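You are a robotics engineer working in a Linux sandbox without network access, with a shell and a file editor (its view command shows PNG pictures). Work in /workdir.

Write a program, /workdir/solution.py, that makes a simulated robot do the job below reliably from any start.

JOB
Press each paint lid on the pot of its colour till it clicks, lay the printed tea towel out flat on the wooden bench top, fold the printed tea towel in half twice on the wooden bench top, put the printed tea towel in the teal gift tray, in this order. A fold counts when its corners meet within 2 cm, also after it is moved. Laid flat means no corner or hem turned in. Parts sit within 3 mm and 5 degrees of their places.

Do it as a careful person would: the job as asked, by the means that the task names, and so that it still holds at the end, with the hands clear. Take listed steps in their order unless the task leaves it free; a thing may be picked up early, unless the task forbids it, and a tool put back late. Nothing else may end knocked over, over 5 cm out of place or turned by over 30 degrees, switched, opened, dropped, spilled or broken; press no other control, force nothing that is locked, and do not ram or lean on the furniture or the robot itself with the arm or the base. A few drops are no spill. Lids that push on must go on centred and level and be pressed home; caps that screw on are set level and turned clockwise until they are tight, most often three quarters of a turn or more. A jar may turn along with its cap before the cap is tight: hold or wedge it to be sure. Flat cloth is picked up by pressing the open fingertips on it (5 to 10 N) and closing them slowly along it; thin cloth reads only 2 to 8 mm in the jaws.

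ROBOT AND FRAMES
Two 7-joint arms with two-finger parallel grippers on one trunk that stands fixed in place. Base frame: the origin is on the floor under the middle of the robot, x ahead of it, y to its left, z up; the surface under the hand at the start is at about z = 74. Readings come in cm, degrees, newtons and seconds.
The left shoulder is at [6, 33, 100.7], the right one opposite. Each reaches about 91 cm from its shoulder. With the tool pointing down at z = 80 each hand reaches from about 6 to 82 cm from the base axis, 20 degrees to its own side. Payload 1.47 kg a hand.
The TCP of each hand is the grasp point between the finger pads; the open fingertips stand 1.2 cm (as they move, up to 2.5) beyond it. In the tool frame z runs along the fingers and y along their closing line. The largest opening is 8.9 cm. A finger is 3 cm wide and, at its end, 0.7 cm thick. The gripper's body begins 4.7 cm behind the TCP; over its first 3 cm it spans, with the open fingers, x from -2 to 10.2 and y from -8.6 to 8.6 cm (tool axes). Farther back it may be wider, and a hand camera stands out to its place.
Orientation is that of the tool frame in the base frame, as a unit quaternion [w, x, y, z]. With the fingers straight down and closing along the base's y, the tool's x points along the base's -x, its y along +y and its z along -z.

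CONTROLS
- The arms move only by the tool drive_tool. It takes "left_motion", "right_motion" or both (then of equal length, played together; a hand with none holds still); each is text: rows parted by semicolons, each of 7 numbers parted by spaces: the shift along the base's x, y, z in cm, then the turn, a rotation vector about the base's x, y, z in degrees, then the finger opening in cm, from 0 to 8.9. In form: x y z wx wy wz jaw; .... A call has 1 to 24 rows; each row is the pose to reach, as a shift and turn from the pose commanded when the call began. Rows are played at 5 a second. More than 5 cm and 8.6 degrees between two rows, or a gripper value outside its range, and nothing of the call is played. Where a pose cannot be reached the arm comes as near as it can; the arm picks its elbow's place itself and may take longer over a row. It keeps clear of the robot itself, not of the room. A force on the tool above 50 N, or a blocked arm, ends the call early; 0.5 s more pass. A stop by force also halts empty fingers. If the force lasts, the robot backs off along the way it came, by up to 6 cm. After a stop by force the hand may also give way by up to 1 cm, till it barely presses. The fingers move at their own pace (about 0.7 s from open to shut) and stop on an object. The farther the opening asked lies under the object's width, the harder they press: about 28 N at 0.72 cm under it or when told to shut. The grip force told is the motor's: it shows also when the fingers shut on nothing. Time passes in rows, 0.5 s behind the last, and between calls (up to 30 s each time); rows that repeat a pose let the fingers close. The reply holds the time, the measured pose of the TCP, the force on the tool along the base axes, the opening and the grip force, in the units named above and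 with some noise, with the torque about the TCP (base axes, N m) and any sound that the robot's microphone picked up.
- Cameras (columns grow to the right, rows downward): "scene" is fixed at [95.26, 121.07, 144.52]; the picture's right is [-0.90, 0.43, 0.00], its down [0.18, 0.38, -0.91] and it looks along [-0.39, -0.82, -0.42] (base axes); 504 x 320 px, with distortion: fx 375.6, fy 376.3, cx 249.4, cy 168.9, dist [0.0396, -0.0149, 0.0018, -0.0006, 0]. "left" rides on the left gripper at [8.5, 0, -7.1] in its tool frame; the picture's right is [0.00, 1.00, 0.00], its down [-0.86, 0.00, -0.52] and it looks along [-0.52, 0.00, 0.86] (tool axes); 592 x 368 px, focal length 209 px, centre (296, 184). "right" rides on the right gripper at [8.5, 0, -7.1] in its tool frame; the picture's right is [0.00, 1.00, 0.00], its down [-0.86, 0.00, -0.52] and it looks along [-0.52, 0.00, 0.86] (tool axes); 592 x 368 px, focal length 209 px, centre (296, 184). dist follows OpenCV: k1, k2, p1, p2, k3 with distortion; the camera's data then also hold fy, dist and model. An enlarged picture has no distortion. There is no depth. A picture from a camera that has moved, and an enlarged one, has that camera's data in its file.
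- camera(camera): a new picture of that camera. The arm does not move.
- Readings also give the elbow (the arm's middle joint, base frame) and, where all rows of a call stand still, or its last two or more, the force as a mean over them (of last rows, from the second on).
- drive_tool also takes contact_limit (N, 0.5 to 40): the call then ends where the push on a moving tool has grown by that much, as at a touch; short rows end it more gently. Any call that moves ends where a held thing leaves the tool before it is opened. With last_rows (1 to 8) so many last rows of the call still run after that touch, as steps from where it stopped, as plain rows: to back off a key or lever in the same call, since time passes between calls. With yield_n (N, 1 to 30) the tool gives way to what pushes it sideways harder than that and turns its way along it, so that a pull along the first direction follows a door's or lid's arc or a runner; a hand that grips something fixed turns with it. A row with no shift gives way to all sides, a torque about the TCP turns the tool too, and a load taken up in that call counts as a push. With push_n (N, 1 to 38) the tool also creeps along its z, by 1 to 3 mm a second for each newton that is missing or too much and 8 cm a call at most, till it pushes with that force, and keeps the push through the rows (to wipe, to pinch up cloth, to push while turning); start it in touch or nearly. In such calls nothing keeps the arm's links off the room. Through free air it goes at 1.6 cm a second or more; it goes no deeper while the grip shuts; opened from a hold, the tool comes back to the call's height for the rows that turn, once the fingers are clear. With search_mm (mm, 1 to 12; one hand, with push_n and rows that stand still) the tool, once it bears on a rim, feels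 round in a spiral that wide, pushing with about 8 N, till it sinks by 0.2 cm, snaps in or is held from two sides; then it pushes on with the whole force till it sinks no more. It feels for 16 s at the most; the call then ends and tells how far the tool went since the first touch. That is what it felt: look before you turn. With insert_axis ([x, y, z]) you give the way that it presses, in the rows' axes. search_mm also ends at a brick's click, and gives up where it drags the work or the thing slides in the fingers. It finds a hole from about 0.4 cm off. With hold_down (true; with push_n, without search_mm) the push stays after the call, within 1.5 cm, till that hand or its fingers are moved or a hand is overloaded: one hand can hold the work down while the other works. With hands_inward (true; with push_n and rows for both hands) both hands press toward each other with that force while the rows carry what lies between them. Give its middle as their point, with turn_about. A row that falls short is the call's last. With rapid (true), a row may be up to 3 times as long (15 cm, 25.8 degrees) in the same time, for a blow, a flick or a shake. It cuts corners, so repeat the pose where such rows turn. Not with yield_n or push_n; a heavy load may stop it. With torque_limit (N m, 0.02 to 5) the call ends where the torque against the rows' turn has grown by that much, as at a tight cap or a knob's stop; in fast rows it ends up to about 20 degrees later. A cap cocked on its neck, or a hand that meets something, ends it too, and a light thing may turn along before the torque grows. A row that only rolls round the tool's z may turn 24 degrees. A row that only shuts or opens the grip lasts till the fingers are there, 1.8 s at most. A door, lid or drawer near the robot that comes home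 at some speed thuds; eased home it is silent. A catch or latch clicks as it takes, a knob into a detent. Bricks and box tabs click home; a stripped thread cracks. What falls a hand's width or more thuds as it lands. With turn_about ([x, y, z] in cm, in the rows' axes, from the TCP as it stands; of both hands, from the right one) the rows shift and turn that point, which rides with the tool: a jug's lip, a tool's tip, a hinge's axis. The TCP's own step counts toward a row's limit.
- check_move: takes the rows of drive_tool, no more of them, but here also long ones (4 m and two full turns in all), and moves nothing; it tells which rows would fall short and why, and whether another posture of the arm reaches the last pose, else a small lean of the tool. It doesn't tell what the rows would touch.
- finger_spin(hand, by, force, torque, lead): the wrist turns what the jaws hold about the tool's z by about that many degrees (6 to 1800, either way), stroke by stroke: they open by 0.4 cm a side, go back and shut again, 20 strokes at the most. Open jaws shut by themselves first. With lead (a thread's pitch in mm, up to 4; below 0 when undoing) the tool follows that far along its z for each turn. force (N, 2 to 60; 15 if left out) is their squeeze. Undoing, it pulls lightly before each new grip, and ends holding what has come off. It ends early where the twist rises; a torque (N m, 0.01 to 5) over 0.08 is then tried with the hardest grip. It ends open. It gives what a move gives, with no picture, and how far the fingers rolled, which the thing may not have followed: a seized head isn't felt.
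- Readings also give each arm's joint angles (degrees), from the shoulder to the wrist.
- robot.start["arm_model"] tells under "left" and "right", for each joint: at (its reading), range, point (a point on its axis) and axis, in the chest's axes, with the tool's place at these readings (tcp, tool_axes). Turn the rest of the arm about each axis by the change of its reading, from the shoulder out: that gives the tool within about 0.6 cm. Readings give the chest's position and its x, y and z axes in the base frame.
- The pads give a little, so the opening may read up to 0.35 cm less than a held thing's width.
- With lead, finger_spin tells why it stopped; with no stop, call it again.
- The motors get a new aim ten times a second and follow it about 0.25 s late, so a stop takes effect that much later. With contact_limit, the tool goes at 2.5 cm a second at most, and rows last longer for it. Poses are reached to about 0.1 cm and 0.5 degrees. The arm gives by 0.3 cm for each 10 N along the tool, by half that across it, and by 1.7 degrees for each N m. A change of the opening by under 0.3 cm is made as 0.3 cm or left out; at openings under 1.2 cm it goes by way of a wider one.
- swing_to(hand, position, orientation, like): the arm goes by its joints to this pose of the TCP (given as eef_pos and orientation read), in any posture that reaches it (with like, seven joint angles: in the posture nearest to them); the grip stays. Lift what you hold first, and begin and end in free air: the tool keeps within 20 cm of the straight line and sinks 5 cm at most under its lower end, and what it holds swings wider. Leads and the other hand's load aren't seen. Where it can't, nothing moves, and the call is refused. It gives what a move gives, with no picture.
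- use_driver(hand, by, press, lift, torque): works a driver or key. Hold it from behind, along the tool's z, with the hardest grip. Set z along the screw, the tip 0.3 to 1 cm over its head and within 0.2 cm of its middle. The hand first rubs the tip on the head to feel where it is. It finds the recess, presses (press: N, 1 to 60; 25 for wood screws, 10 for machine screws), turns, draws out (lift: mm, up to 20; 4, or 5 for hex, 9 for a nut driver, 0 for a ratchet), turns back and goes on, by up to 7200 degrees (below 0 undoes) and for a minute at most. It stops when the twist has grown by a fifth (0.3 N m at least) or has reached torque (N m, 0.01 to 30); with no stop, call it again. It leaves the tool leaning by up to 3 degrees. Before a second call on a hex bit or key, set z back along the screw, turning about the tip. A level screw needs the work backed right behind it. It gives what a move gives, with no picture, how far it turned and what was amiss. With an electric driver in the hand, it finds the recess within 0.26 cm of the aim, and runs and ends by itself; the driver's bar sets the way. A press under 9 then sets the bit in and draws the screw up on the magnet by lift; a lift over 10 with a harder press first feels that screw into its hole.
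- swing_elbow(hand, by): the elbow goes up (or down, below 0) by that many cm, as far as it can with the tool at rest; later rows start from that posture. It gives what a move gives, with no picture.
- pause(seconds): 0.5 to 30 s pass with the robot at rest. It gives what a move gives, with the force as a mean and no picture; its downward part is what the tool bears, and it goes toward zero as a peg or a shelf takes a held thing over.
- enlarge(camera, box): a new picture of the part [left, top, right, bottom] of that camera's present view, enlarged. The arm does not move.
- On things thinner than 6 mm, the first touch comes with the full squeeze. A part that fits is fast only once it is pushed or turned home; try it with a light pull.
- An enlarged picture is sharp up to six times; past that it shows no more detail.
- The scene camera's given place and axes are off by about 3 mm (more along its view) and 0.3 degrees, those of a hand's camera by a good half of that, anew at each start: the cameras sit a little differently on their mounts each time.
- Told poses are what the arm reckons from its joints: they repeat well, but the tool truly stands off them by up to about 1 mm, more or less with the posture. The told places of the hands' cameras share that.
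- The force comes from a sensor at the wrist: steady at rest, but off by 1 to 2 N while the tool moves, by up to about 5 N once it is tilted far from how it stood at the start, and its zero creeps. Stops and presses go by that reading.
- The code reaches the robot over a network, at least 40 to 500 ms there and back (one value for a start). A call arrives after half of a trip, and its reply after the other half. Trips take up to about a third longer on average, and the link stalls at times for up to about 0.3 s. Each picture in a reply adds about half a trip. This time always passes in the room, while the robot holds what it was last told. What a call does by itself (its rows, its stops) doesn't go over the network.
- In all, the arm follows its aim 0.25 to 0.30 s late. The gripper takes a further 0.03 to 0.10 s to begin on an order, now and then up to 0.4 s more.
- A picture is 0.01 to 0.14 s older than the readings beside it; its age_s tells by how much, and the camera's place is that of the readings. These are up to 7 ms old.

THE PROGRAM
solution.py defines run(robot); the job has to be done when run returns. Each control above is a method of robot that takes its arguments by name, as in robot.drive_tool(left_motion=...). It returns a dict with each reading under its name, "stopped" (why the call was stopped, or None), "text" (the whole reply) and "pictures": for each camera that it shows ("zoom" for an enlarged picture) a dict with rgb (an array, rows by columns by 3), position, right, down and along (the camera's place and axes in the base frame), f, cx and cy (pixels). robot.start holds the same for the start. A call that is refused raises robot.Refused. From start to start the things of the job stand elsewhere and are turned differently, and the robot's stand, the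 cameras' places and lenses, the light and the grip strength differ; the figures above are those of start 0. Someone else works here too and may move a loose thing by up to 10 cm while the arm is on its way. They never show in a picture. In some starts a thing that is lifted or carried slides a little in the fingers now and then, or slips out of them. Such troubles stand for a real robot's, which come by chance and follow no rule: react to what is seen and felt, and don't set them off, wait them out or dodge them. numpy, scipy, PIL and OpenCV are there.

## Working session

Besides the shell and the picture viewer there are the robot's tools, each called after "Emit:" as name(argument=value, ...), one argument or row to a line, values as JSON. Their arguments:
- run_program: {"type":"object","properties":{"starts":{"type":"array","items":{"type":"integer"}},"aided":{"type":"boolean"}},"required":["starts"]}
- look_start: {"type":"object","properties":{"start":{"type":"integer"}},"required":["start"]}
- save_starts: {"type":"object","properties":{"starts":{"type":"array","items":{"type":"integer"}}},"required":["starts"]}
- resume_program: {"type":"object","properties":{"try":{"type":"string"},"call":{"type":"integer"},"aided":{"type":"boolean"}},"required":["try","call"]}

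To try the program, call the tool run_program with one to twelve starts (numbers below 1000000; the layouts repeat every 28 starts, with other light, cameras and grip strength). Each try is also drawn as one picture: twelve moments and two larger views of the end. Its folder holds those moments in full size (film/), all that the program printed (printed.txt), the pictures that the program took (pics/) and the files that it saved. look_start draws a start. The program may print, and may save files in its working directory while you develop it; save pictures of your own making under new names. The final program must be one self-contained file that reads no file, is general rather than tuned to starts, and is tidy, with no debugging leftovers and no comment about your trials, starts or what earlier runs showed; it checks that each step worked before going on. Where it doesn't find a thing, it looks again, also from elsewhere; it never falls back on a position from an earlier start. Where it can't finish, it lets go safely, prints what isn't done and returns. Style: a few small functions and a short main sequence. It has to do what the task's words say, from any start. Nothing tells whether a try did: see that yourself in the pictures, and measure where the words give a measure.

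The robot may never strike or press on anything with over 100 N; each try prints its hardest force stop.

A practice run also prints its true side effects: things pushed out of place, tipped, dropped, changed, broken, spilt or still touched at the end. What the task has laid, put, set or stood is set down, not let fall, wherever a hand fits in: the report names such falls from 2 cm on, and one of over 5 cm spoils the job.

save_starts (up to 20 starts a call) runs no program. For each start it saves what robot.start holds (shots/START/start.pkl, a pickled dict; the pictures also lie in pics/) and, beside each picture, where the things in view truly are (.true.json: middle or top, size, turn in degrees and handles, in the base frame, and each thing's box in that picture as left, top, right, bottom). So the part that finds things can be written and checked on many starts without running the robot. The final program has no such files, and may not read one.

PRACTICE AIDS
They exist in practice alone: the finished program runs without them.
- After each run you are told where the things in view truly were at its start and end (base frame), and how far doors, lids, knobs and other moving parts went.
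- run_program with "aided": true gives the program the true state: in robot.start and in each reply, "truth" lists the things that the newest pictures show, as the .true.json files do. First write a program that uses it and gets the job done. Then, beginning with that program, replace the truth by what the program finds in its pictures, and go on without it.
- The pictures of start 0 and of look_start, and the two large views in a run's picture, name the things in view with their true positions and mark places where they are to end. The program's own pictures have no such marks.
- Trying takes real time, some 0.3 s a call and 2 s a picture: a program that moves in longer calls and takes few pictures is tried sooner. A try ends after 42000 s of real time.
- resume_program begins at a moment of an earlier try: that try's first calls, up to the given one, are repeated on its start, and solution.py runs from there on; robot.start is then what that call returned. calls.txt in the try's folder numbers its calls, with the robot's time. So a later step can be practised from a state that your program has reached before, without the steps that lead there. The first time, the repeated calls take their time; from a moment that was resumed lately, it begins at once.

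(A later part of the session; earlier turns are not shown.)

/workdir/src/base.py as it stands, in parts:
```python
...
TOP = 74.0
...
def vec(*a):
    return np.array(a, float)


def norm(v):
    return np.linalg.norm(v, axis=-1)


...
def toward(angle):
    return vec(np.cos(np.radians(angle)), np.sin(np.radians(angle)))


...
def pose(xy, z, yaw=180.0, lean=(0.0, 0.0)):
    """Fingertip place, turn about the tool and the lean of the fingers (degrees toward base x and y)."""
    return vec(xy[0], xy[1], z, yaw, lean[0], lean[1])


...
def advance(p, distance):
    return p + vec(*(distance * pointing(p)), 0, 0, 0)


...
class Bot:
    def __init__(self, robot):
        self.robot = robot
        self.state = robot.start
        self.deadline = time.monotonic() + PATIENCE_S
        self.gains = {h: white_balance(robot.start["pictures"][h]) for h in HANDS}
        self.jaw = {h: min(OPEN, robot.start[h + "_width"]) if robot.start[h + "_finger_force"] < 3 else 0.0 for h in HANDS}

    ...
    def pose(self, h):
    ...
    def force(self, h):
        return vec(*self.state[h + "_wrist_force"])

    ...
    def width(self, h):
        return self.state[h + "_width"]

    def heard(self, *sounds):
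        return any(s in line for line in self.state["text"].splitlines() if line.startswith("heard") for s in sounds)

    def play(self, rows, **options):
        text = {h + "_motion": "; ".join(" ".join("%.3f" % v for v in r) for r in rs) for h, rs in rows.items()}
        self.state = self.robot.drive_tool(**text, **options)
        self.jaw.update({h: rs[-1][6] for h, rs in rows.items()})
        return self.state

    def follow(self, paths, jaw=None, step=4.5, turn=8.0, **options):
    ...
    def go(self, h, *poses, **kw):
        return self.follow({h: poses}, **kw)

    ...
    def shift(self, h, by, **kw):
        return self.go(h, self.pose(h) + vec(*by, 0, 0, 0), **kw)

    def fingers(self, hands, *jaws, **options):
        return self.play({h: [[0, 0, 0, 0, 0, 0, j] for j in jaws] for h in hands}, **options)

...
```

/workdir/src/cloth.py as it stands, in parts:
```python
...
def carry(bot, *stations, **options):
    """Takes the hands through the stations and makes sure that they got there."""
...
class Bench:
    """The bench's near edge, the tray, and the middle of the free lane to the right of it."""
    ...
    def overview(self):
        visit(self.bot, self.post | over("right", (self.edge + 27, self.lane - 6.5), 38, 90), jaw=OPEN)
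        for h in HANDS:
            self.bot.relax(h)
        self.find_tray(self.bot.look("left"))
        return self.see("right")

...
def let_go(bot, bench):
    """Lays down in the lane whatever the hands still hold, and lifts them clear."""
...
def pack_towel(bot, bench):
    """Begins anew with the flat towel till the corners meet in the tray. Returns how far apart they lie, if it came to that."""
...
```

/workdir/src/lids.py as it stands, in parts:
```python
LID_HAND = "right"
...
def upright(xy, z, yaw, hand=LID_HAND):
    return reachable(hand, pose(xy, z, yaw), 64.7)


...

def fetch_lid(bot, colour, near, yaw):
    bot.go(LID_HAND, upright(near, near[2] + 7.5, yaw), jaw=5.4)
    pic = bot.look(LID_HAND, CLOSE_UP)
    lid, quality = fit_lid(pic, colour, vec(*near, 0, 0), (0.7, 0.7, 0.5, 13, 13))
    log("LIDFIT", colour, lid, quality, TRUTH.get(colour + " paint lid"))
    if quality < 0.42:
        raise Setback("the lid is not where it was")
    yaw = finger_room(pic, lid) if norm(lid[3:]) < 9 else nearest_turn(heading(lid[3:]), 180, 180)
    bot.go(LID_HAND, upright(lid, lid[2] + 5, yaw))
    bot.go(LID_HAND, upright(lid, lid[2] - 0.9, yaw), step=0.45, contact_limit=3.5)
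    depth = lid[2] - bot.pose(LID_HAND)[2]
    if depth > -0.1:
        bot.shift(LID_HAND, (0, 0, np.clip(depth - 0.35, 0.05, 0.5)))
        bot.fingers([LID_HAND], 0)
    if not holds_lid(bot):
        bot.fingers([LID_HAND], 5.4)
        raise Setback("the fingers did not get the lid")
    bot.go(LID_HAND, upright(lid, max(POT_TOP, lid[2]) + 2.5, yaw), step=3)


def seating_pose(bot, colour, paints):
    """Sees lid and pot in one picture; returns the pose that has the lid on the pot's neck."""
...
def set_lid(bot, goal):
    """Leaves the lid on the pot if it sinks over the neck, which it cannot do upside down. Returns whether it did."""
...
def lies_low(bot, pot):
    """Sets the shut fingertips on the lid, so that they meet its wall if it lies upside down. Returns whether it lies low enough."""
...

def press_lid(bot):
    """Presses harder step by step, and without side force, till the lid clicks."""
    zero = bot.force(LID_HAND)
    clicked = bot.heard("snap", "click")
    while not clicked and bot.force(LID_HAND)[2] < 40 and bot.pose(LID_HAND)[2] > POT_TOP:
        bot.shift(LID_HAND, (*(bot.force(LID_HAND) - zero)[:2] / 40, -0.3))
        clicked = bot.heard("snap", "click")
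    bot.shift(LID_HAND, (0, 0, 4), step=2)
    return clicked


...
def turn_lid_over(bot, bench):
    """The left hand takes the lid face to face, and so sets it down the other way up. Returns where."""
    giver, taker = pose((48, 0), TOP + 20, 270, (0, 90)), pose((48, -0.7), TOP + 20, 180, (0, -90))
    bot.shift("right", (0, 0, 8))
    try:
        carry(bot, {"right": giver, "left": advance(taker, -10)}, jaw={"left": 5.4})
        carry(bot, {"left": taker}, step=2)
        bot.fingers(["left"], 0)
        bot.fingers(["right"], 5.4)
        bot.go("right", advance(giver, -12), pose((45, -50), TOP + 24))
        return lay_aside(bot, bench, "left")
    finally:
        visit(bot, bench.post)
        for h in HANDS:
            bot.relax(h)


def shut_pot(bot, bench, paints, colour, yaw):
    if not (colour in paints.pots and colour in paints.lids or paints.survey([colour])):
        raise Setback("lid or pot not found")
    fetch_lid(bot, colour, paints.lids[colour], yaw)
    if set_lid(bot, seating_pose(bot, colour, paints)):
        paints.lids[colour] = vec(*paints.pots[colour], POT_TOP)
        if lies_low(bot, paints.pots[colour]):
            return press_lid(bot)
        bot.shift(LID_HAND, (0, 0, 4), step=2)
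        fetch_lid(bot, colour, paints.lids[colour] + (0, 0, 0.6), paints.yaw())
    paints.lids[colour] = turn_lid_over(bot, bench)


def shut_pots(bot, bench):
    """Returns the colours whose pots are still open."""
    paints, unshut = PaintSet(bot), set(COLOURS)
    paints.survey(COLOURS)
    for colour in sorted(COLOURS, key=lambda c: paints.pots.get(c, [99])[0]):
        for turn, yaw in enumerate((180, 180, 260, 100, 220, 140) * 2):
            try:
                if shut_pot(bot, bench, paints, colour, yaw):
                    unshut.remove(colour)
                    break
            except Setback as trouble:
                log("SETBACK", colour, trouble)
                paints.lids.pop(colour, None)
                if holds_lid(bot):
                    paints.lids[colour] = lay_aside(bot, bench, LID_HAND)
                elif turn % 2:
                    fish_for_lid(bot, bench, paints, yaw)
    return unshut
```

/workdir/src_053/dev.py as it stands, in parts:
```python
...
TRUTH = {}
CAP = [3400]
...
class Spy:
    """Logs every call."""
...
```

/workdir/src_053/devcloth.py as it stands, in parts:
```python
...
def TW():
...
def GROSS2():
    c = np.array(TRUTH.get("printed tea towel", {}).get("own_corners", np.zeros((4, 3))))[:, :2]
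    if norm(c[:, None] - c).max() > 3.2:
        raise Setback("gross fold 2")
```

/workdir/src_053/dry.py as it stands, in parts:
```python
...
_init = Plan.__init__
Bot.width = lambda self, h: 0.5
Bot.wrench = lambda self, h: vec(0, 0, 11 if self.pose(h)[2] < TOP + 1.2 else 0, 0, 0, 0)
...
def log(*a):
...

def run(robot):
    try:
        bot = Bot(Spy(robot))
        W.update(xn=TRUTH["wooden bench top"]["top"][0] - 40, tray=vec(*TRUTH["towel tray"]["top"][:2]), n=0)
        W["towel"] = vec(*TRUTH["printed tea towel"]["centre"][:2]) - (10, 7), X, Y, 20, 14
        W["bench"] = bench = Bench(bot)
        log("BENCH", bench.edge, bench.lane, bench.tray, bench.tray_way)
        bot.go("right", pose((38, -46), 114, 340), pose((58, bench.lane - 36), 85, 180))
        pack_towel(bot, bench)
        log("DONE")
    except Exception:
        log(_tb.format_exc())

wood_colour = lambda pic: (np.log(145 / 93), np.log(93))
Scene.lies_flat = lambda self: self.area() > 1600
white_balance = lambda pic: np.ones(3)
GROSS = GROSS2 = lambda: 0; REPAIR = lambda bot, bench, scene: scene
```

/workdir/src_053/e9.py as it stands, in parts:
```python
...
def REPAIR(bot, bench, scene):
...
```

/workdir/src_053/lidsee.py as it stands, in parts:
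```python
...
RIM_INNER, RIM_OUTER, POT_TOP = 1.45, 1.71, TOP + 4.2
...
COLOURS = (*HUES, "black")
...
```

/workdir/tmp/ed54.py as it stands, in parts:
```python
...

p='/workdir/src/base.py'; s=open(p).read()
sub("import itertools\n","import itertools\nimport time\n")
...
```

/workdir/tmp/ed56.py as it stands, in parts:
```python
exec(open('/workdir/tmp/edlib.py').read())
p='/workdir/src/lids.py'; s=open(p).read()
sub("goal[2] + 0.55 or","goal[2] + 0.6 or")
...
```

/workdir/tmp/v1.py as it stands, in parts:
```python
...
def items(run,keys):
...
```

```bash
cd /workdir; python - <<'E'
def edit(p, pairs):
    s=open(p).read()
    for a,b in pairs:
        assert s.count(a)==1,(p,a,s.count(a))
        s=s.replace(a,b)
    open(p,'w').write(s)
edit('src/base.py',[
("        self.state = robot.start\n","        self.state = robot.start\n        self.lids_clicked = 0\n"),
("        self.jaw.update({h: rs[-1][6] for h, rs in rows.items()})\n","        self.jaw.update({h: rs[-1][6] for h, rs in rows.items()})\n        self.lids_clicked += self.heard(\"snap\", \"click\") - self.heard(\"pop\")\n"),
("    def heard(self, *sounds):\n","    def heard(self, *sounds):\n"),
])
edit('src/lids.py',[
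("def fetch_lid(bot, colour, near, yaw):\n","def fetch_lid(bot, colour, near, yaw):\n    \"\"\"Lifts the lid, unless it sits fast. Returns whether it did.\"\"\"\n"),
("""    bot.go(LID_HAND, upright(lid, lid[2] + 5, yaw))
""","""    bot.go(LID_HAND, upright(lid, lid[2] + 5, yaw))
    unloaded = bot.force(LID_HAND)[2]
"""),
("""    bot.go(LID_HAND, upright(lid, max(POT_TOP, lid[2]) + 2.5, yaw), step=3)
""","""    bot.shift(LID_HAND, (0, 0, 0.6))
    loose = bot.force(LID_HAND)[2] > unloaded - 2.5
    if not loose:
        bot.shift(LID_HAND, (0, 0, -0.6))
        bot.fingers([LID_HAND], 5.4)
    bot.go(LID_HAND, upright(lid, max(POT_TOP, lid[2]) + 2.5, yaw), step=3)
    return loose
"""),
("""    bot.fingers([LID_HAND], 0)
    bot.go(LID_HAND, upright(pot + 0.6 * toward(yaw), POT_TOP + 2.2, yaw))
""","""    bot.fingers([LID_HAND], 0)
    bot.go(LID_HAND, *(upright(pot + 0.6 * toward(yaw), z, yaw) for z in (bot.pose(LID_HAND)[2], POT_TOP + 2.2)))
"""),
("""def press_lid(bot):
    \"\"\"Presses harder step by step, and without side force, till the lid clicks.\"\"\"
    zero = bot.force(LID_HAND)
    clicked = bot.heard("snap", "click")
    while not clicked and bot.force(LID_HAND)[2] < 40 and bot.pose(LID_HAND)[2] > POT_TOP:
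        bot.shift(LID_HAND, (*(bot.force(LID_HAND) - zero)[:2] / 40, -0.3))
        clicked = bot.heard("snap", "click")
    bot.shift(LID_HAND, (0, 0, 4), step=2)
    return clicked
""","""def press_lid(bot, count):
    \"\"\"Presses harder step by step, and without side force, till one more lid than that has clicked. Returns whether it did.\"\"\"
    zero = bot.force(LID_HAND)
    while bot.lids_clicked <= count and bot.force(LID_HAND)[2] < 40 and bot.pose(LID_HAND)[2] > POT_TOP:
        bot.shift(LID_HAND, (*(bot.force(LID_HAND) - zero)[:2] / 40, -0.3))
    bot.shift(LID_HAND, (0, 0, 4), step=2)
    return bot.lids_clicked > count
"""),
("""        carry(bot, {"left": taker}, step=2)
        bot.fingers(["left"], 0)
""","""        for depth in (0, 1):
            if not 3.5 < bot.width("left") < 4.5:
                carry(bot, {"left": advance(taker, depth)}, jaw=5.4, step=2)
                bot.fingers(["left"], 0)
"""),
("pose((48, -0.7), TOP + 20, 180, (0, -90))","pose((48, -1), TOP + 20, 180, (0, -90))"),
("""    fetch_lid(bot, colour, paints.lids[colour], yaw)
    if set_lid(bot, seating_pose(bot, colour, paints)):
        paints.lids[colour] = vec(*paints.pots[colour], POT_TOP)
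        if lies_low(bot, paints.pots[colour]):
            return press_lid(bot)
""","""    if not fetch_lid(bot, colour, paints.lids[colour], yaw):
        return norm(paints.lids[colour][:2] - paints.pots[colour]) < 1.5
    count = bot.lids_clicked
    if set_lid(bot, seating_pose(bot, colour, paints)):
        paints.lids[colour] = vec(*paints.pots[colour], POT_TOP)
        if bot.lids_clicked > count or lies_low(bot, paints.pots[colour]):
            return press_lid(bot, count)
"""),
("elif turn % 2:","elif turn % 4 == 3:"),
("""    return unshut""","""    for colour in set(COLOURS) - unshut:
        if bot.lids_clicked < len(COLOURS) - len(unshut) and lies_low(bot, paints.pots[colour]):
            press_lid(bot, bot.lids_clicked)
    return unshut"""),
])
E
sed -n '/^def shut_pot(/,$p' src/lids.py; cat src/geom.py src/clothsee.py
```

```text
def shut_pot(bot, bench, paints, colour, yaw):
    if not (colour in paints.pots and colour in paints.lids or paints.survey([colour])):
        raise Setback("lid or pot not found")
    if not fetch_lid(bot, colour, paints.lids[colour], yaw):
        return norm(paints.lids[colour][:2] - paints.pots[colour]) < 1.5
    count = bot.lids_clicked
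    if set_lid(bot, seating_pose(bot, colour, paints)):
        paints.lids[colour] = vec(*paints.pots[colour], POT_TOP)
        if bot.lids_clicked > count or lies_low(bot, paints.pots[colour]):
            return press_lid(bot, count)
        bot.shift(LID_HAND, (0, 0, 4), step=2)
        fetch_lid(bot, colour, paints.lids[colour] + (0, 0, 0.6), paints.yaw())
    paints.lids[colour] = turn_lid_over(bot, bench)


def shut_pots(bot, bench):
    """Returns the colours whose pots are still open."""
    paints, unshut = PaintSet(bot), set(COLOURS)
    paints.survey(COLOURS)
    for colour in sorted(COLOURS, key=lambda c: paints.pots.get(c, [99])[0]):
        for turn, yaw in enumerate((180, 180, 260, 100, 220, 140) * 2):
            try:
                if shut_pot(bot, bench, paints, colour, yaw):
                    unshut.remove(colour)
                    break
            except Setback as trouble:
                log("SETBACK", colour, trouble)
                paints.lids.pop(colour, None)
                if holds_lid(bot):
                    paints.lids[colour] = lay_aside(bot, bench, LID_HAND)
                elif turn % 4 == 3:
                    fish_for_lid(bot, bench, paints, yaw)
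    for colour in set(COLOURS) - unshut:
        if bot.lids_clicked < len(COLOURS) - len(unshut) and lies_low(bot, paints.pots[colour]):
            press_lid(bot, bot.lids_clicked)
    return unshut


def project(pic, points):
    d = np.asarray(points, float) - pic["position"]
    depth = np.maximum(d @ pic["along"], 1e-3)
    return np.stack([pic["cx"] + pic["f"] * (d @ pic["right"]) / depth,
                     pic["cy"] + pic["f"] * (d @ pic["down"]) / depth], -1) - 0.5


def locate(pic, pixels, z):
    """Where the rays of these pixels meet the level plane at height z."""
    px = np.asarray(pixels, float) + 0.5
    ray = (pic["along"] + (px[..., :1] - pic["cx"]) / pic["f"] * pic["right"]
           + (px[..., 1:] - pic["cy"]) / pic["f"] * pic["down"])
    return pic["position"] + ray * (z - pic["position"][2]) / np.minimum(ray[..., 2:], -1e-3)


def sample(image, pixels):
    px = np.float32(pixels)
    return cv2.remap(image, px[..., 0], px[..., 1], cv2.INTER_LINEAR)


def lab(rgb):
    return cv2.cvtColor(np.float32(rgb) / 255, cv2.COLOR_RGB2Lab)


class Plan:
    """A picture redrawn as seen from above on the level z; rows run along x, columns along y."""

    def __init__(self, pic, z, low, high, cell):
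        self.low, self.cell = np.asarray(low, float), cell
        x, y = np.meshgrid(*(np.arange(a, b, cell) for a, b in zip(low, high)), indexing="ij")
        self.xy = np.dstack([x, y])
        px = project(pic, np.dstack([x, y, np.full(x.shape, z)]))
        self.rgb = sample(np.float32(pic["rgb"]), px)
        self.seen = sample(np.ones(pic["rgb"].shape[:2], np.float32), px) > 0.99

    def around(self, image, radius):
        """The image's values at this distance from each cell, in 16 directions."""
        shifts = [toward(a) * radius / self.cell for a in np.arange(16) * 22.5]
        return np.array([cv2.warpAffine(image, np.float32([[1, 0, -v], [0, 1, -u]]), image.shape[1::-1]) for u, v in shifts])

    def peaks(self, score, least, apart):
        """Cells where the score peaks, the best one last."""
        top = (score == ndi.maximum_filter(score, int(2 * apart / self.cell))) & (score > least)
        return sorted(zip(*np.nonzero(top)), key=lambda i: score[i])


def white_balance(pic):
    """Gains that give the bench top, which fills most of the picture, its usual colour."""
    plan = Plan(pic, TOP, (35, -50), (85, 25), 0.5)
    wood = plan.rgb[plan.seen & (plan.rgb[..., 0] > np.maximum(plan.rgb[..., 1], 70))] + 5
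    gains = vec(1.26, 1, 0.84) / np.median(wood / wood[:, 1:2], 0) if len(wood) else np.ones(3)
    return gains / gains.min()


def maximise(score, guess, spread, rounds=12, count=300):
    """Cross-entropy search; score rates a whole array of candidates at once."""
    random = np.random.default_rng(0)
    best, cover = np.asarray(guess, float), np.diag(np.square(spread, dtype=float))
    for _ in range(rounds):
        tries = np.vstack([best, random.multivariate_normal(best, cover, count)])
        elite = tries[np.argsort(-score(tries))[:count // 8]]
        cover = 0.3 * cover + 0.7 * np.cov(elite.T)
        best = elite[0]
    return best


LONG, SHORT = 48.0, 35.0
STARS = np.array([(2.67 + 10.67 * i, 3.5 + 7 * j) for i in range(2) for j in range(2)])
HEARTS = np.array([(8, 7), (8, 14), (18.67, 7)])
TRAY_SIZE, TRAY_HEIGHT = vec(22.5, 30), 3.5
BENCH_AREA = (10, -70), (105, 75)
Corner = collections.namedtuple("Corner", "xy long short flaw")


def largest(mask, weight=None):
    """The connected part of the mask that holds the most weight."""
    parts, count = ndi.label(mask)
    totals = ndi.sum(mask if weight is None else weight, parts, range(1, count + 1))
    return parts == 1 + np.argmax(totals) if count and max(totals) > 0 else mask & False


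def flooded(rgb, inside, outside):
    """The inside, grown up to the sharpest edges that part it from the outside."""
    return cv2.watershed(np.uint8(rgb), np.int32(np.where(inside, 2, outside))) == 2


def shades(rgb):
    return np.moveaxis(np.log(cv2.GaussianBlur(np.float32(rgb), (0, 0), 0.8) + 5), -1, 0)


def wood_colour(pic):
    """Warmth (red over blue) and blue of the bench top, which is the warmest large thing in the picture."""
    r, g, b = shades(pic["rgb"])
    brown = (r > 4.3) & (abs(r - b - 0.45) < 0.22) & (abs(r - g - 0.63 * (r - b)) < 0.05)
    if not brown.any():
        raise Setback("the bench is not to be seen")
    wood = brown & (r - b > np.percentile((r - b)[brown], 80) - 0.12)
    return np.median((r - b)[wood]), np.median(b[wood])


class Scene(Plan):
    """Wood, tray and towel as one picture shows them on the level z; plain is the weight of cloth that shows no print."""

    def __init__(self, pic, z=TOP, area=BENCH_AREA, cell=0.2, plain=0.0):
        super().__init__(pic, z, *area, cell)
        r, g, b = shades(self.rgb)
        warmth, blue = wood_colour(pic)
        self.clear = self.seen & (np.maximum(r, b) > 4.3)
        self.wood = self.clear & (r - b > warmth - 0.15) & (r - g < 0.45)
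        self.teal = self.seen & (g - r > 0.35) & (b - g < 0.3)
        stars = self.clear & (b - g > 0.2) & (b - r > 0.3) & (g - r < 1.3 * (b - g))
        hearts = self.clear & (r - g > 0.4) & (r - g > 2.8 * (g - b))
        blue = np.median(b[self.wood]) if self.wood.mean() > 0.1 else blue
        paleness = np.where(self.clear & (r - b < warmth - 0.1) & (g - r < 0.2), (warmth - r + b).clip(max=0.4) + b - blue, 0)
        pale, marks = paleness > (0.58 if plain else 0.8), stars | hearts
        sure = ndi.binary_closing(pale | marks, iterations=2)
        cloth = ndi.binary_opening(sure | flooded(self.rgb, sure, paleness < 0.25) & (paleness > 0.45), iterations=2)
        self.printed = pale & ndi.maximum_filter(marks, int(5 / cell))
        self.cloth = ndi.binary_fill_holes(largest(cloth, self.printed + plain * pale))
        self.stars, self.hearts = self.middles(self.clear & (b - g > 0.12) & (b - r > 0.18)), self.middles(hearts)

    def middles(self, marks):
        _, _, stats, middles = cv2.connectedComponentsWithStats(np.uint8(marks & self.cloth))
        return self.low + self.cell * middles[1:, ::-1][stats[1:, -1] * self.cell ** 2 > 1.3]

    def area(self):
        return self.cloth.sum() * self.cell ** 2

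    def points(self):
        if self.area() < 4:
            raise Setback("the towel is not to be seen")
        return self.xy[self.cloth]

    def farthest(self, direction):
        return self.points()[np.argmax(self.points() @ direction)]

    def axis(self, near):
        """The way of the outline's sides that is nearest to this one."""
        return toward(nearest_turn(cv2.minAreaRect(np.float32(self.points()))[2], heading(near), 90))

    def at(self, mask, xy):
        return ndi.map_coordinates(mask, ((np.atleast_2d(xy) - self.low) / self.cell).T, order=0)

    def cover(self, xy, radius):
        return (self.cloth | self.printed)[norm(self.xy - xy) < radius].mean()

    def corner(self, u, v, near=None):
        """The corner of the outline between the sides that face u and v."""
        points = self.points()
        points = points[norm(points - (self.farthest(u + v) if near is None else near)) < 3.5]
        return u * np.percentile(points @ u, 98) + v * np.percentile(points @ v, 98)

    def ends(self, across, side=-1):
        """The left and right end of the side that runs this way and faces to its left (-1) or right (1)."""
        return np.array([self.corner(side * right_of(across), SIDE[h] * across) for h in HANDS])

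    def frames(self):
        """For each star, taken as a corner star, the corner that the print implies and the ways of its long and short edge."""
        for star, heart, turn in itertools.product(self.stars, self.hearts, (1, -1)):
            if 5.2 < norm(heart - star) < 7.4:
                angle = heading(heart - star) - turn * heading(HEARTS[0] - STARS[0])
                axes = np.array([toward(angle), toward(angle + 90 * turn)])
                pairs = [(due, min(seen - star, key=lambda mark: norm(mark - due)))
                         for marks, seen in ((STARS[1:], self.stars), (HEARTS, self.hearts)) for due in (marks - STARS[0]) @ axes]
                angle += np.mean([nearest_turn(heading(mark) - heading(due), 0) for due, mark in pairs if norm(mark - due) < 1.7])
                axes = np.array([toward(angle), toward(angle + 90 * turn)])
                yield star - STARS[0] @ axes, axes

    def flaw(self, xy, axes):
        """How much the outline differs from a square corner here; the tip weighs most."""
        spots = np.mgrid[-3:5:0.25, -3:5:0.25].reshape(2, -1).T
        depth, places = spots.min(1), xy + spots @ axes
        wrong = np.where(depth > 0, ~self.at(self.cloth, places), self.at(self.cloth | ~self.seen, places))
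        return np.sum(wrong * (abs(depth) > 0.6) / (1 + norm(spots) / 2)) / 16

    def corners(self, limit=0.25):
        """The towel's own corners that lie open on the bench."""
        found = []
        for c in sorted((Corner(xy, *axes, self.flaw(xy, axes)) for xy, axes in self.frames()), key=lambda c: c.flaw):
            if c.flaw < limit and all(norm(c.xy - f.xy) > 6 for f in found):
                found.append(c._replace(xy=self.corner(-c.long, -c.short, c.xy)))
        return found

    def tips(self):
        """The four ends of the outline's diagonals, in order round it."""
        return np.array([self.farthest(toward(heading(self.axis((1, 0))) + a)) for a in (45, 135, 225, 315)])

    def lies_flat(self):
        """Whether the whole print shows, with full sides and a margin beyond each corner star."""
        if len(self.stars) < 25 or self.area() < LONG * SHORT:
            return False
        sides = list(zip(self.tips(), np.roll(self.tips(), -1, 0), (LONG, SHORT, LONG, SHORT)))
        gaps = ndi.distance_transform_edt(~self.cloth) * self.cell
        return all(norm(a - b) > full - 2 and self.at(gaps, np.linspace(a, b)).max() < 1.6 and norm(self.stars - a).min() > 2.8 for a, b, full in sides)
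```

```bash
cd /workdir; python - <<'E'
p='src/lids.py'; s=open(p).read()
a=s.index("        for depth in (0, 1):"); b=s.index('        bot.fingers(["right"], 5.4)')
s=s[:a]+'''        for depth in (0, 1):
            carry(bot, {"left": advance(taker, depth)}, jaw=5.4, step=2)
            bot.fingers(["left"], 0)
            if bot.width("left") > 3.5:
                break
'''+s[b:]
open(p,'w').write(s)
E
cat tmp/g3.py; python tmp/g3.py 053 | cut -c1-330; nproc; free -g | head -2
```

```text
import re,glob,sys
for d in sorted(glob.glob(f'/workdir/runs/{sys.argv[1]}_start*')):
    L=open(d+'/log.txt').read().split('\n'); w=t=0; out=[]; w0=t0=0
    for l in L:
        m=re.match(r'#\d+ \[(\d+)\](?: t=([\d.]+))?',l)
        if m: w=int(m[1]); t=float(m[2] or t); continue
        k=l.split(' ')[0]
        if k in('VIEW_flat','FETCHED','TIP','EARS','NOTE','COMBED','SETBACK','JUDGE','FINAL','CHECK','CORNERS','JUDGED'):
            tag={'VIEW_flat':'V'+''.join(x[:2] for x in l.split()[2:4]),'SETBACK':'!'+l[8:32].replace(' ','_'),'CHECK':'\n   #','NOTE':'U'}.get(k,k[:5])
            out.append('%s:%d'%(tag,w-w0)); w0=w
    print(d[-3:],' '.join(out))
616 
   #:238 VFaNo:6 FETCH:131 TIP:136 EARS:123 U:117 COMBE:79 VTr90:9 U:83 COMBE:93 VTr90:6 CORNE:127 JUDGE:201 JUDGE:199 FINAL:549 
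   #:0 VFaNo:6 FETCH:214 TIP:183 EARS:126 U:86 COMBE:75 VTr90:5 U:55 COMBE:68 VTr90:5 CORNE:97 JUDGE:185 JUDGE:135 !gross_fold_2_['finish',_:0 
   #:5 VFaNo:4 TIP:135 EARS:108 !stopped_in_row_8_(left_h:82 VFaNo:66 TIP:429 EARS:134 U:82 COMBE:85 VFa90:8 U:65 COMBE:82 VTr90:5 CORNE:116 JUDGE:225 JUDGE:159 FINAL:465 
   #:0 VFaNo:5
618 !red_the_lid_sits_askew_i:37 
   #:307 VFaNo:6 FETCH:175 TIP:259 EARS:225 U:116 COMBE:100 VFa90:8 U:84 COMBE:87 VTr90:10 CORNE:143 JUDGE:277 JUDGE:228 !gross_fold_2_['finish',_:0 
   #:6 VFaNo:6 TIP:182 EARS:188 EARS:199 U:119 COMBE:101 VFaNo:8 TIP:156 EARS:175 U:86 COMBE:71 VTr90:7 U:72 COMBE:68 VTr90:7 CORNE:92 JUDGE:197 JUDGE:184 FINAL:477 
   #:0 VFaNo:6 FETCH:312 TIP:549 EARS:227 U:122 COMBE:101 VTr90:7
619 
   #:345 VFaNo:6 FETCH:168 TIP:164 EARS:192 U:116 COMBE:94 VFa22:7 U:98 COMBE:77 VTr90:10 CORNE:114 JUDGE:212 JUDGE:239 FINAL:634 
   #:0 VFaNo:6 FETCH:196 TIP:153 EARS:115 U:85 COMBE:90 VFa90:10 U:61 COMBE:60 VTr90:6 CORNE:110 JUDGE:248 JUDGE:142 FINAL:446 
   #:0 VFaNo:5 FETCH:157 TIP:202 TIP:219 TIP:222 TIP:279 !no_two_opposite_corners_:60 VFaNo:9
622 !yellow_the_lid_sits_aske:81 
   #:240 VFaNo:8 FETCH:163 TIP:129 EARS:151 U:114 COMBE:93 VFa90:6 U:85 COMBE:85 VTr90:6 CORNE:114 JUDGE:208 JUDGE:183 FINAL:564 
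   #:0 VFaNo:6 FETCH:185 TIP:446 EARS:124 U:89 COMBE:89 VTr90:6 U:58 COMBE:58 VTr90:8 CORNE:96 JUDGE:157 JUDGE:108 FINAL:361 
   #:0 VFaNo:5 FETCH:127 TIP:135 TIP:208 EARS:163 U:106 COMBE:83 VTr90:5 U:83 COMBE:83 VTr90:8 CORNE:119 JUDGE:231 JUDGE:190 FINAL:481 
   #:0 VFaNo:6
625 
   #:258 VFaNo:5 FETCH:160 TIP:149 EARS:162 U:152 COMBE:106 VFa90:10 U:83 COMBE:89 VTr90:12 CORNE:127 JUDGE:215 JUDGE:229 FINAL:587 
   #:0 VFaNo:7 FETCH:179 TIP:227 TIP:248 TIP:233 TIP:185 EARS:140 U:73 COMBE:53 VFa90:7 U:67 COMBE:69 VFa90:6 U:71 COMBE:82 VTr90:6 CORNE:116 JUDGE:229 JUDGE:245 FINAL:483 
   #:0 VFaNo:6 FETCH:179 TIP:258 TIP:248 EARS:156 EARS:235 !the_fingers_did_not_get_:0 VFaNo:30
626 !red_the_fingers_did_not_:26 
   #:288 VFaNo:10 FETCH:145 TIP:161 EARS:201 EARS:114 U:151 COMBE:85 VFa90:11 U:86 COMBE:82 VTr90:7 CORNE:128 JUDGE:263 JUDGE:257 FINAL:610 
   #:0 VFaNo:6 FETCH:199 TIP:163 EARS:149 U:96 COMBE:68 VFa90:6 U:71 COMBE:65 VFa90:6 U:68 COMBE:55 VTr90:9 CORNE:107 !gross_fold_1_['fold_alon:0 
   #:17 VFaNo:5 TIP:154 EARS:153 U:136 COMBE:95 VFa22:9 U:94 COMBE:80 VFa90:11 U:97 COMBE:85 VTr90:10 CORNE:139 !gross_fold_1_['fold_alon:0 
   #:5 VFaNo:6 TIP:194 TIP:257 EARS:204 EARS:246 U:155 COMBE:119 VFaNo:14
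627 !red_the_fingers_did_not_:26 !yellow_the_lid_sits_aske:60 !blue_the_lid_sits_askew_:108 
   #:122 VFaNo:5 FETCH:145 TIP:131 TIP:225 EARS:188 U:109 COMBE:96 VFa90:6 U:60 COMBE:69 VTr90:8 CORNE:240 !the_edge_is_out_of_shape:9 
   #:6 VFaNo:5 TIP:187 TIP:262 TIP:235 TIP:281 !no_two_opposite_corners_:58 VFaNo:8 TIP:397 TIP:225 EARS:125 U:81 COMBE:65 VFa90:5 U:55 COMBE:50 VTr90:5 CORNE:84 JUDGE:213 JUDGE:145 FINAL:434 
   #:0 VFaNo:5 FETCH:159 TIP:147 EARS:166 U:118 COMBE:104 VFa90:8
631 
   #:328 VFaNo:5 FETCH:171 TIP:131 EARS:174 EARS:92 U:124 COMBE:79 VTr90:6 U:85 COMBE:65 VTr90:9 CORNE:146 JUDGE:204 JUDGE:245 FINAL:582 
   #:0 VFaNo:5 FETCH:177 TIP:176 EARS:127 U:86 COMBE:85 VFa90:6 U:67 COMBE:62 VTr90:6 CORNE:104 JUDGE:222 JUDGE:116 FINAL:431 
   #:0 VFaNo:5 FETCH:241 TIP:230 TIP:246 TIP:243 TIP:206 EARS:178 U:124 COMBE:93 VFa90:10
632 !red_the_lid_sits_askew_i:33 !red_the_fingers_did_not_:24 !orange_the_lid_slipped_o:383 !orange_the_pot_is_not_to:39 !black_the_lid_sits_askew:123 
   #:100 VFaNo:6 FETCH:193 TIP:186 EARS:155 EARS:164 U:109 COMBE:87 VFa90:9 U:87 COMBE:98 VTr90:8 CORNE:181 JUDGE:261 JUDGE:269 FINAL:486 
   #:0 VFaNo:6 FETCH:161 TIP:147 EARS:150 U:79 COMBE:68 VFa90:6 !stopped_in_row_1_(left_h:52 VFaFa:42 TIP:162 TIP:211 EARS:153 EARS:169 !the_fingers_did_not_get_:0 VFaNo:31 TIP:149 EARS:174 U:99 COMBE:93 VFa90:6 U:78 COMBE:68 VTr90:7 CORNE:138 JUDGE:245 JUDGE:270 !the_towel_is_not_to_be_s:484 
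   #:6 VFaNo:5
634 !green_the_lid_sits_askew:105 
   #:180 VFaNo:5 FETCH:166 TIP:106 EARS:110 EARS:196 EARS:72 U:116 COMBE:101 VFaNo:6 TIP:162 EARS:157 U:96 COMBE:107 VFa90:6 U:75 !stopped_in_row_9_(left_h:78 VFaFa:43 TIP:161 EARS:157 U:108 COMBE:97 VFa90:7 !stopped_in_row_1_(right_:83 VFaFa:81 TIP:233 TIP:196 EARS:152 U:79 COMBE:79 VTr90:5 U:62 COMBE:63 VTr90:5 CORNE:81 JUDGE:
   #:4 VFaNo:4 TIP:153 EARS:139 U:93 COMBE:88 VFaNo:14 TIP:137 EARS:143 U:111 COMBE:90 VFaNo:6 TIP:145 EARS:134 EARS:163 U:119 COMBE:105 VFaNo:13
635 
   #:290 VFaNo:6 FETCH:150 TIP:147 EARS:174 U:112 COMBE:86 VFa90:6 U:103 COMBE:97 VTr90:6 CORNE:178 !a_hand_fell_short_['fini:226 
   #:8 VFaNo:6 TIP:217 TIP:130 EARS:192 U:127 COMBE:114 VTr90:8 U:76 COMBE:98 VFa90:7 U:94 COMBE:85 VTr90:9 CORNE:129 JUDGE:216 JUDGE:153 !gross_fold_2_['finish',_:0 
   #:5 VFaNo:5 TIP:325 EARS:112 EARS:161 EARS:84 U:109 COMBE:77 VFa90:9 U:63 COMBE:72 VTr90:8 CORNE:150 !gross_fold_1_['fold_alon:0 
   #:20 VFaNo:6 TIP:489 TIP:263 TIP:260 !no_two_opposite_corners_:61 VFaNo:9
639 !orange_the_lid_sits_aske:150 
   #:199 VFaNo:6 FETCH:147 TIP:158 TIP:260 EARS:174 EARS:164 EARS:60 U:82 COMBE:68 VFa90:6 U:62 COMBE:80 VFa90:8 U:71 COMBE:97 VTr90:8 CORNE:159 JUDGE:245 JUDGE:223 !gross_fold_2_['finish',_:0 
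   #:5 VFaNo:4 TIP:202 TIP:257 TIP:185 EARS:114 U:84 COMBE:78 VFa90:6 U:62 COMBE:58 VTr90:6 CORNE:90 JUDGE:149 JUDGE:156 FINAL:455 
   #:0 VFaNo:6 FETCH:173 TIP:411 TIP:228 !no_two_opposite_corners_:309 VFaNo:9
2
               total        used        free      shared  buff/cache   available
Mem:               3           0           3           0           0           3
```

```bash
cd /workdir; python - <<'E'
p='src/dry.py'; s=open(p).read()
s=s.replace("GROSS = GROSS2 = lambda: 0; REPAIR = lambda bot, bench, scene: scene","tolerance = lambda bot: 50")
s=s.replace("        pack_towel(bot, bench)\n","        log(\"GAP\", pack_towel(bot, bench))\n        let_go(bot, bench); bench.overview()\n")
open(p,'w').write(s)
open('src/e30.py','w').write('''

_checked = checked
tolerance = lambda bot: 3.0


def checked(bot, gap):
    log("CHECKED", gap, TW())
    return _checked(bot, gap)


def main(robot):
    CAP[0] = 6300
    bot = Bot(Spy(robot))
    bench = Bench(bot)
    log("BENCH", bench.edge, bench.lane, TRUTH["wooden bench top"]["top"][0] - 40)
    log("LIDS", shut_pots(bot, bench), bot.lids_clicked, _time.time() - bot.robot.t0)
    for attempt in range(8):
        log("FINAL", pack_towel(bot, bench), TW())


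def run(robot):
    try:
        main(robot)
    except Exception:
        log(_tb.format_exc())
''')
open('src/main.py','w').write('''

def run(robot):
    bot, open_pots, gap = Bot(robot), set(COLOURS), None
    try:
        bench = Bench(bot)
        open_pots = shut_pots(bot, bench)
        if not open_pots:
            gap = pack_towel(bot, bench)
        let_go(bot, bench)
    except (Setback, robot.Refused) as trouble:
        print("Stopped:", trouble)
    report(open_pots, gap)
''')
E
sh tools/mk.sh dry; for k in 0 1 7 18; do echo == $k; python tmp/t7.py $k | grep -E "WARN|DONE|Error|Setback|File|SETBACK|GAP|NEAT|GAUGE|PROBES" | cut -c1-200 | head -20; done
```

```text
== 0
SETBACK the fingers did not get the corner ['spread', 'take_ear']
SETBACK the fingers did not get the corner ['spread', 'take_ear']
SETBACK the fingers did not get the corner ['spread', 'take_ear']
SETBACK the fingers did not get the corner ['spread', 'take_ear']
SETBACK the fingers did not get the corner ['spread', 'take_ear']
SETBACK the fingers did not get the corner ['spread', 'take_ear']
SETBACK the fingers did not get the corner ['spread', 'take_ear']
SETBACK the fingers did not get the corner ['spread', 'take_ear']
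SETBACK the fingers did not get the corner ['spread', 'take_ear']
SETBACK the fingers did not get the corner ['spread', 'take_ear']
SETBACK the fingers did not get the corner ['spread', 'take_ear']
SETBACK the fingers did not get the corner ['spread', 'take_ear']
SETBACK the fingers did not get the corner ['spread', 'take_ear']
SETBACK the fingers did not get the corner ['spread', 'take_ear']
SETBACK the fingers did not get the corner ['spread', 'take_ear']
SETBACK the fingers did not get the corner ['spread', 'take_ear']
SETBACK the fingers did not get the corner ['spread', 'take_ear']
SETBACK the fingers did not get the corner ['spread', 'take_ear']
SETBACK the fingers did not get the corner ['spread', 'take_ear']
SETBACK the fingers did not get the corner ['spread', 'take_ear']
== 1
SETBACK the fingers did not get the corner ['spread', 'take_ear']
SETBACK the fingers did not get the corner ['spread', 'take_ear']
SETBACK the fingers did not get the corner ['spread', 'take_ear']
SETBACK the fingers did not get the corner ['spread', 'take_ear']
SETBACK the fingers did not get the corner ['spread', 'take_ear']
SETBACK the fingers did not get the corner ['spread', 'take_ear']
SETBACK the fingers did not get the corner ['spread', 'take_ear']
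SETBACK the fingers did not get the corner ['spread', 'take_ear']
SETBACK the fingers did not get the corner ['spread', 'take_ear']
SETBACK the fingers did not get the corner ['spread', 'take_ear']
SETBACK the fingers did not get the corner ['spread', 'take_ear']
SETBACK the fingers did not get the corner ['spread', 'take_ear']
SETBACK the fingers did not get the corner ['spread', 'take_ear']
SETBACK the fingers did not get the corner ['spread', 'take_ear']
SETBACK the fingers did not get the corner ['spread', 'take_ear']
SETBACK the fingers did not get the corner ['spread', 'take_ear']
SETBACK the fingers did not get the corner ['spread', 'take_ear']
SETBACK the fingers did not get the corner ['spread', 'take_ear']
SETBACK the fingers did not get the corner ['spread', 'take_ear']
SETBACK the fingers did not get the corner ['spread', 'take_ear']
== 7
SETBACK the fingers did not get the corner ['spread', 'take_ear']
SETBACK the fingers did not get the corner ['spread', 'take_ear']
SETBACK the fingers did not get the corner ['spread', 'take_ear']
SETBACK the fingers did not get the corner ['spread', 'take_ear']
SETBACK the fingers did not get the corner ['spread', 'take_ear']
SETBACK the fingers did not get the corner ['spread', 'take_ear']
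SETBACK the fingers did not get the corner ['spread', 'take_ear']
SETBACK the fingers did not get the corner ['spread', 'take_ear']
SETBACK the fingers did not get the corner ['spread', 'take_ear']
SETBACK the fingers did not get the corner ['spread', 'take_ear']
SETBACK the fingers did not get the corner ['spread', 'take_ear']
SETBACK the fingers did not get the corner ['spread', 'take_ear']
SETBACK the fingers did not get the corner ['spread', 'take_ear']
SETBACK the fingers did not get the corner ['spread', 'take_ear']
SETBACK the fingers did not get the corner ['spread', 'take_ear']
SETBACK the fingers did not get the corner ['spread', 'take_ear']
SETBACK the fingers did not get the corner ['spread', 'take_ear']
SETBACK the fingers did not get the corner ['spread', 'take_ear']
SETBACK the fingers did not get the corner ['spread', 'take_ear']
SETBACK the fingers did not get the corner ['spread', 'take_ear']
== 18
SETBACK a place is out of reach ['spread', 'comb_out', 'set_down', 'carry']
SETBACK a place is out of reach ['spread', 'comb_out', 'set_down', 'carry']
SETBACK the fingers did not get the corner ['spread', 'take_ear']
SETBACK the fingers did not get the corner ['spread', 'take_ear']
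SETBACK the fingers did not get the corner ['spread', 'take_ear']
SETBACK the fingers did not get the corner ['spread', 'take_ear']
SETBACK the fingers did not get the corner ['spread', 'take_ear']
SETBACK the fingers did not get the corner ['spread', 'take_ear']
SETBACK the fingers did not get the corner ['spread', 'take_ear']
SETBACK the fingers did not get the corner ['spread', 'take_ear']
SETBACK the fingers did not get the corner ['spread', 'take_ear']
SETBACK the fingers did not get the corner ['spread', 'take_ear']
SETBACK the fingers did not get the corner ['spread', 'take_ear']
SETBACK the fingers did not get the corner ['spread', 'take_ear']
SETBACK the fingers did not get the corner ['spread', 'take_ear']
SETBACK the fingers did not get the corner ['spread', 'take_ear']
SETBACK the fingers did not get the corner ['spread', 'take_ear']
SETBACK the fingers did not get the corner ['spread', 'take_ear']
SETBACK the fingers did not get the corner ['spread', 'take_ear']
SETBACK the fingers did not get the corner ['spread', 'take_ear']
```

```bash
cd /workdir; sed -i 's/^Bot.width = lambda self, h: 0.5/Bot.width = lambda self, h: 0.5 if W.get("m") == 9 else 0.2/' src/dry.py; sh tools/mk.sh dry; for k in 0 1 7 18 19; do echo == $k; python tmp/t7.py $k | grep -E "WARN|DONE|Error|Setback|File|SETBACK|GAP|NEAT|GAUGE|PROBES" | cut -c1-170 | head -12; done
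```

```text
== 0
NEAT 2 8 853.52
NEAT 4 4 424.08
PROBES [0.0, -1.0] [-0.05, -0.05, -0.05, -0.05, -0.05, -0.05] TW (74.9 43.7 0.1) (67.6 44.2 0.1) (71.0 39.6 0.8) (73.3 43.3 1.2) xy 7.3 xyz 7.3 open 0.21 top 6.3
PROBES [1.0, 0.0] [-0.05, -0.05, -0.05, -0.05, -0.05, -0.05] TW (74.9 43.7 0.1) (67.6 44.2 0.1) (71.0 39.6 0.8) (73.3 43.3 1.2) xy 7.3 xyz 7.3 open 0.21 top 6.3
GAUGE [0.4, 0.4] 0.0 [-0.0, 0.0] 0.57 TW (74.9 43.7 0.1) (67.6 44.2 0.1) (71.0 39.6 0.8) (73.3 43.3 1.2) xy 7.3 xyz 7.3 open 0.21 top 6.3
NEAT 4 3 425.13
PROBES [1.0, -0.0] [-0.05, -0.05, -0.05, -0.05, -0.05, -0.05] TW (74.9 43.7 0.1) (67.6 44.2 0.1) (71.0 39.6 0.8) (73.3 43.3 1.2) xy 7.3 xyz 7.3 open 0.21 top 6.3
PROBES [0.0, 1.0] [-0.05, -0.05, -0.05, -0.05, -0.05, -0.05] TW (74.9 43.7 0.1) (67.6 44.2 0.1) (71.0 39.6 0.8) (73.3 43.3 1.2) xy 7.3 xyz 7.3 open 0.21 top 6.3
GAUGE [0.4, 0.4] 0.0 [0.0, 0.0] 0.57 TW (74.9 43.7 0.1) (67.6 44.2 0.1) (71.0 39.6 0.8) (73.3 43.3 1.2) xy 7.3 xyz 7.3 open 0.21 top 6.3
GAP 3
DONE
== 1
NEAT 2 8 846.52
NEAT 4 4 420.6
PROBES [0.0, -1.0] [-0.05, -0.05, -0.05, -0.05, -0.05, -0.05] TW (81.7 43.6 0.1) (74.3 42.7 0.1) (78.6 38.8 0.8) (80.2 42.9 1.3) xy 7.5 xyz 7.5 open 0.21 top 6.3
PROBES [1.0, 0.0] [-0.05, -0.05, -0.05, -0.05, -0.05, -0.05] TW (81.7 43.6 0.1) (74.3 42.7 0.1) (78.6 38.8 0.8) (80.2 42.9 1.3) xy 7.5 xyz 7.5 open 0.21 top 6.3
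GAUGE [0.4, 0.4] 0.0 [-0.0, 0.0] 0.57 TW (81.7 43.6 0.1) (74.3 42.7 0.1) (78.6 38.8 0.8) (80.2 42.9 1.3) xy 7.5 xyz 7.5 open 0.21 top 6.3
NEAT 4 3 425.13
PROBES [1.0, -0.0] [-0.05, -0.05, -0.05, -0.05, -0.05, -0.05] TW (81.7 43.6 0.1) (74.3 42.7 0.1) (78.6 38.8 0.8) (80.2 42.9 1.3) xy 7.5 xyz 7.5 open 0.21 top 6.3
PROBES [0.0, 1.0] [-0.05, -0.05, -0.05, -0.05, -0.05, -0.05] TW (81.7 43.6 0.1) (74.3 42.7 0.1) (78.6 38.8 0.8) (80.2 42.9 1.3) xy 7.5 xyz 7.5 open 0.21 top 6.3
GAUGE [0.4, 0.4] 0.0 [0.0, 0.0] 0.57 TW (81.7 43.6 0.1) (74.3 42.7 0.1) (78.6 38.8 0.8) (80.2 42.9 1.3) xy 7.5 xyz 7.5 open 0.21 top 6.3
GAP 3
DONE
== 7
NEAT 2 8 853.52
NEAT 4 4 428.96
PROBES [0.0, -1.0] [-0.05, -0.05, -0.05, -0.05, -0.05, -0.05] TW (73.3 24.8 0.1) (66.1 23.2 0.1) (70.7 19.8 0.8) (71.8 24.1 1.3) xy 7.4 xyz 7.4 open 0.21 top 6.3
PROBES [1.0, 0.0] [-0.05, -0.05, -0.05, -0.05, -0.05, -0.05] TW (73.3 24.8 0.1) (66.1 23.2 0.1) (70.7 19.8 0.8) (71.8 24.1 1.3) xy 7.4 xyz 7.4 open 0.21 top 6.3
GAUGE [0.4, 0.4] 0.0 [-0.0, 0.0] 0.57 TW (73.3 24.8 0.1) (66.1 23.2 0.1) (70.7 19.8 0.8) (71.8 24.1 1.3) xy 7.4 xyz 7.4 open 0.21 top 6.3
NEAT 4 3 425.13
PROBES [1.0, -0.0] [-0.05, -0.05, -0.05, -0.05, -0.05, -0.05] TW (73.3 24.8 0.1) (66.1 23.2 0.1) (70.7 19.8 0.8) (71.8 24.1 1.3) xy 7.4 xyz 7.4 open 0.21 top 6.3
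PROBES [0.0, 1.0] [-0.05, -0.05, -0.05, -0.05, -0.05, -0.05] TW (73.3 24.8 0.1) (66.1 23.2 0.1) (70.7 19.8 0.8) (71.8 24.1 1.3) xy 7.4 xyz 7.4 open 0.21 top 6.3
GAUGE [0.4, 0.4] 0.0 [0.0, -0.0] 0.57 TW (73.3 24.8 0.1) (66.1 23.2 0.1) (70.7 19.8 0.8) (71.8 24.1 1.3) xy 7.4 xyz 7.4 open 0.21 top 6.3
GAP 3
DONE
== 18
SETBACK a place is out of reach ['spread', 'comb_out', 'set_down', 'carry']
SETBACK a place is out of reach ['spread', 'comb_out', 'set_down', 'carry']
NEAT 2 8 846.52
NEAT 4 4 425.44
PROBES [0.0, -1.0] [-0.05, -0.05, -0.05, -0.05, -0.05, -0.05] TW (79.5 23.2 0.1) (72.5 25.7 0.1) (74.6 20.3 0.8) (77.9 23.3 1.2) xy 7.4 xyz 7.4 open 0.21 top 6.3
PROBES [1.0, 0.0] [-0.05, -0.05, -0.05, -0.05, -0.05, -0.05] TW (79.5 23.2 0.1) (72.5 25.7 0.1) (74.6 20.3 0.8) (77.9 23.3 1.2) xy 7.4 xyz 7.4 open 0.21 top 6.3
GAUGE [0.4, 0.4] 0.0 [-0.0, 0.0] 0.57 TW (79.5 23.2 0.1) (72.5 25.7 0.1) (74.6 20.3 0.8) (77.9 23.3 1.2) xy 7.4 xyz 7.4 open 0.21 top 6.3
NEAT 4 3 425.13
PROBES [1.0, -0.0] [-0.05, -0.05, -0.05, -0.05, -0.05, -0.05] TW (79.5 23.2 0.1) (72.5 25.7 0.1) (74.6 20.3 0.8) (77.9 23.3 1.2) xy 7.4 xyz 7.4 open 0.21 top 6.3
PROBES [0.0, 1.0] [-0.05, -0.05, -0.05, -0.05, -0.05, -0.05] TW (79.5 23.2 0.1) (72.5 25.7 0.1) (74.6 20.3 0.8) (77.9 23.3 1.2) xy 7.4 xyz 7.4 open 0.21 top 6.3
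GAUGE [0.4, 0.4] 0.0 [0.0, 0.0] 0.57 TW (79.5 23.2 0.1) (72.5 25.7 0.1) (74.6 20.3 0.8) (77.9 23.3 1.2) xy 7.4 xyz 7.4 open 0.21 top 6.3
GAP 3
== 19
NEAT 2 8 846.52
NEAT 4 4 425.44
PROBES [0.0, -1.0] [-0.05, -0.05, -0.05, -0.05, -0.05, -0.05] TW (77.4 30.9 0.1) (70.2 29.2 0.1) (75.0 25.8 0.8) (76.0 30.1 1.2) xy 7.4 xyz 7.4 open 0.21 top 6.3
PROBES [1.0, 0.0] [-0.05, -0.05, -0.05, -0.05, -0.05, -0.05] TW (77.4 30.9 0.1) (70.2 29.2 0.1) (75.0 25.8 0.8) (76.0 30.1 1.2) xy 7.4 xyz 7.4 open 0.21 top 6.3
GAUGE [0.4, 0.4] 0.0 [-0.0, 0.0] 0.57 TW (77.4 30.9 0.1) (70.2 29.2 0.1) (75.0 25.8 0.8) (76.0 30.1 1.2) xy 7.4 xyz 7.4 open 0.21 top 6.3
NEAT 4 3 425.13
PROBES [1.0, -0.0] [-0.05, -0.05, -0.05, -0.05, -0.05, -0.05] TW (77.4 30.9 0.1) (70.2 29.2 0.1) (75.0 25.8 0.8) (76.0 30.1 1.2) xy 7.4 xyz 7.4 open 0.21 top 6.3
PROBES [0.0, 1.0] [-0.05, -0.05, -0.05, -0.05, -0.05, -0.05] TW (77.4 30.9 0.1) (70.2 29.2 0.1) (75.0 25.8 0.8) (76.0 30.1 1.2) xy 7.4 xyz 7.4 open 0.21 top 6.3
GAUGE [0.4, 0.4] 0.0 [0.0, 0.0] 0.57 TW (77.4 30.9 0.1) (70.2 29.2 0.1) (75.0 25.8 0.8) (76.0 30.1 1.2) xy 7.4 xyz 7.4 open 0.21 top 6.3
GAP 3
DONE
```

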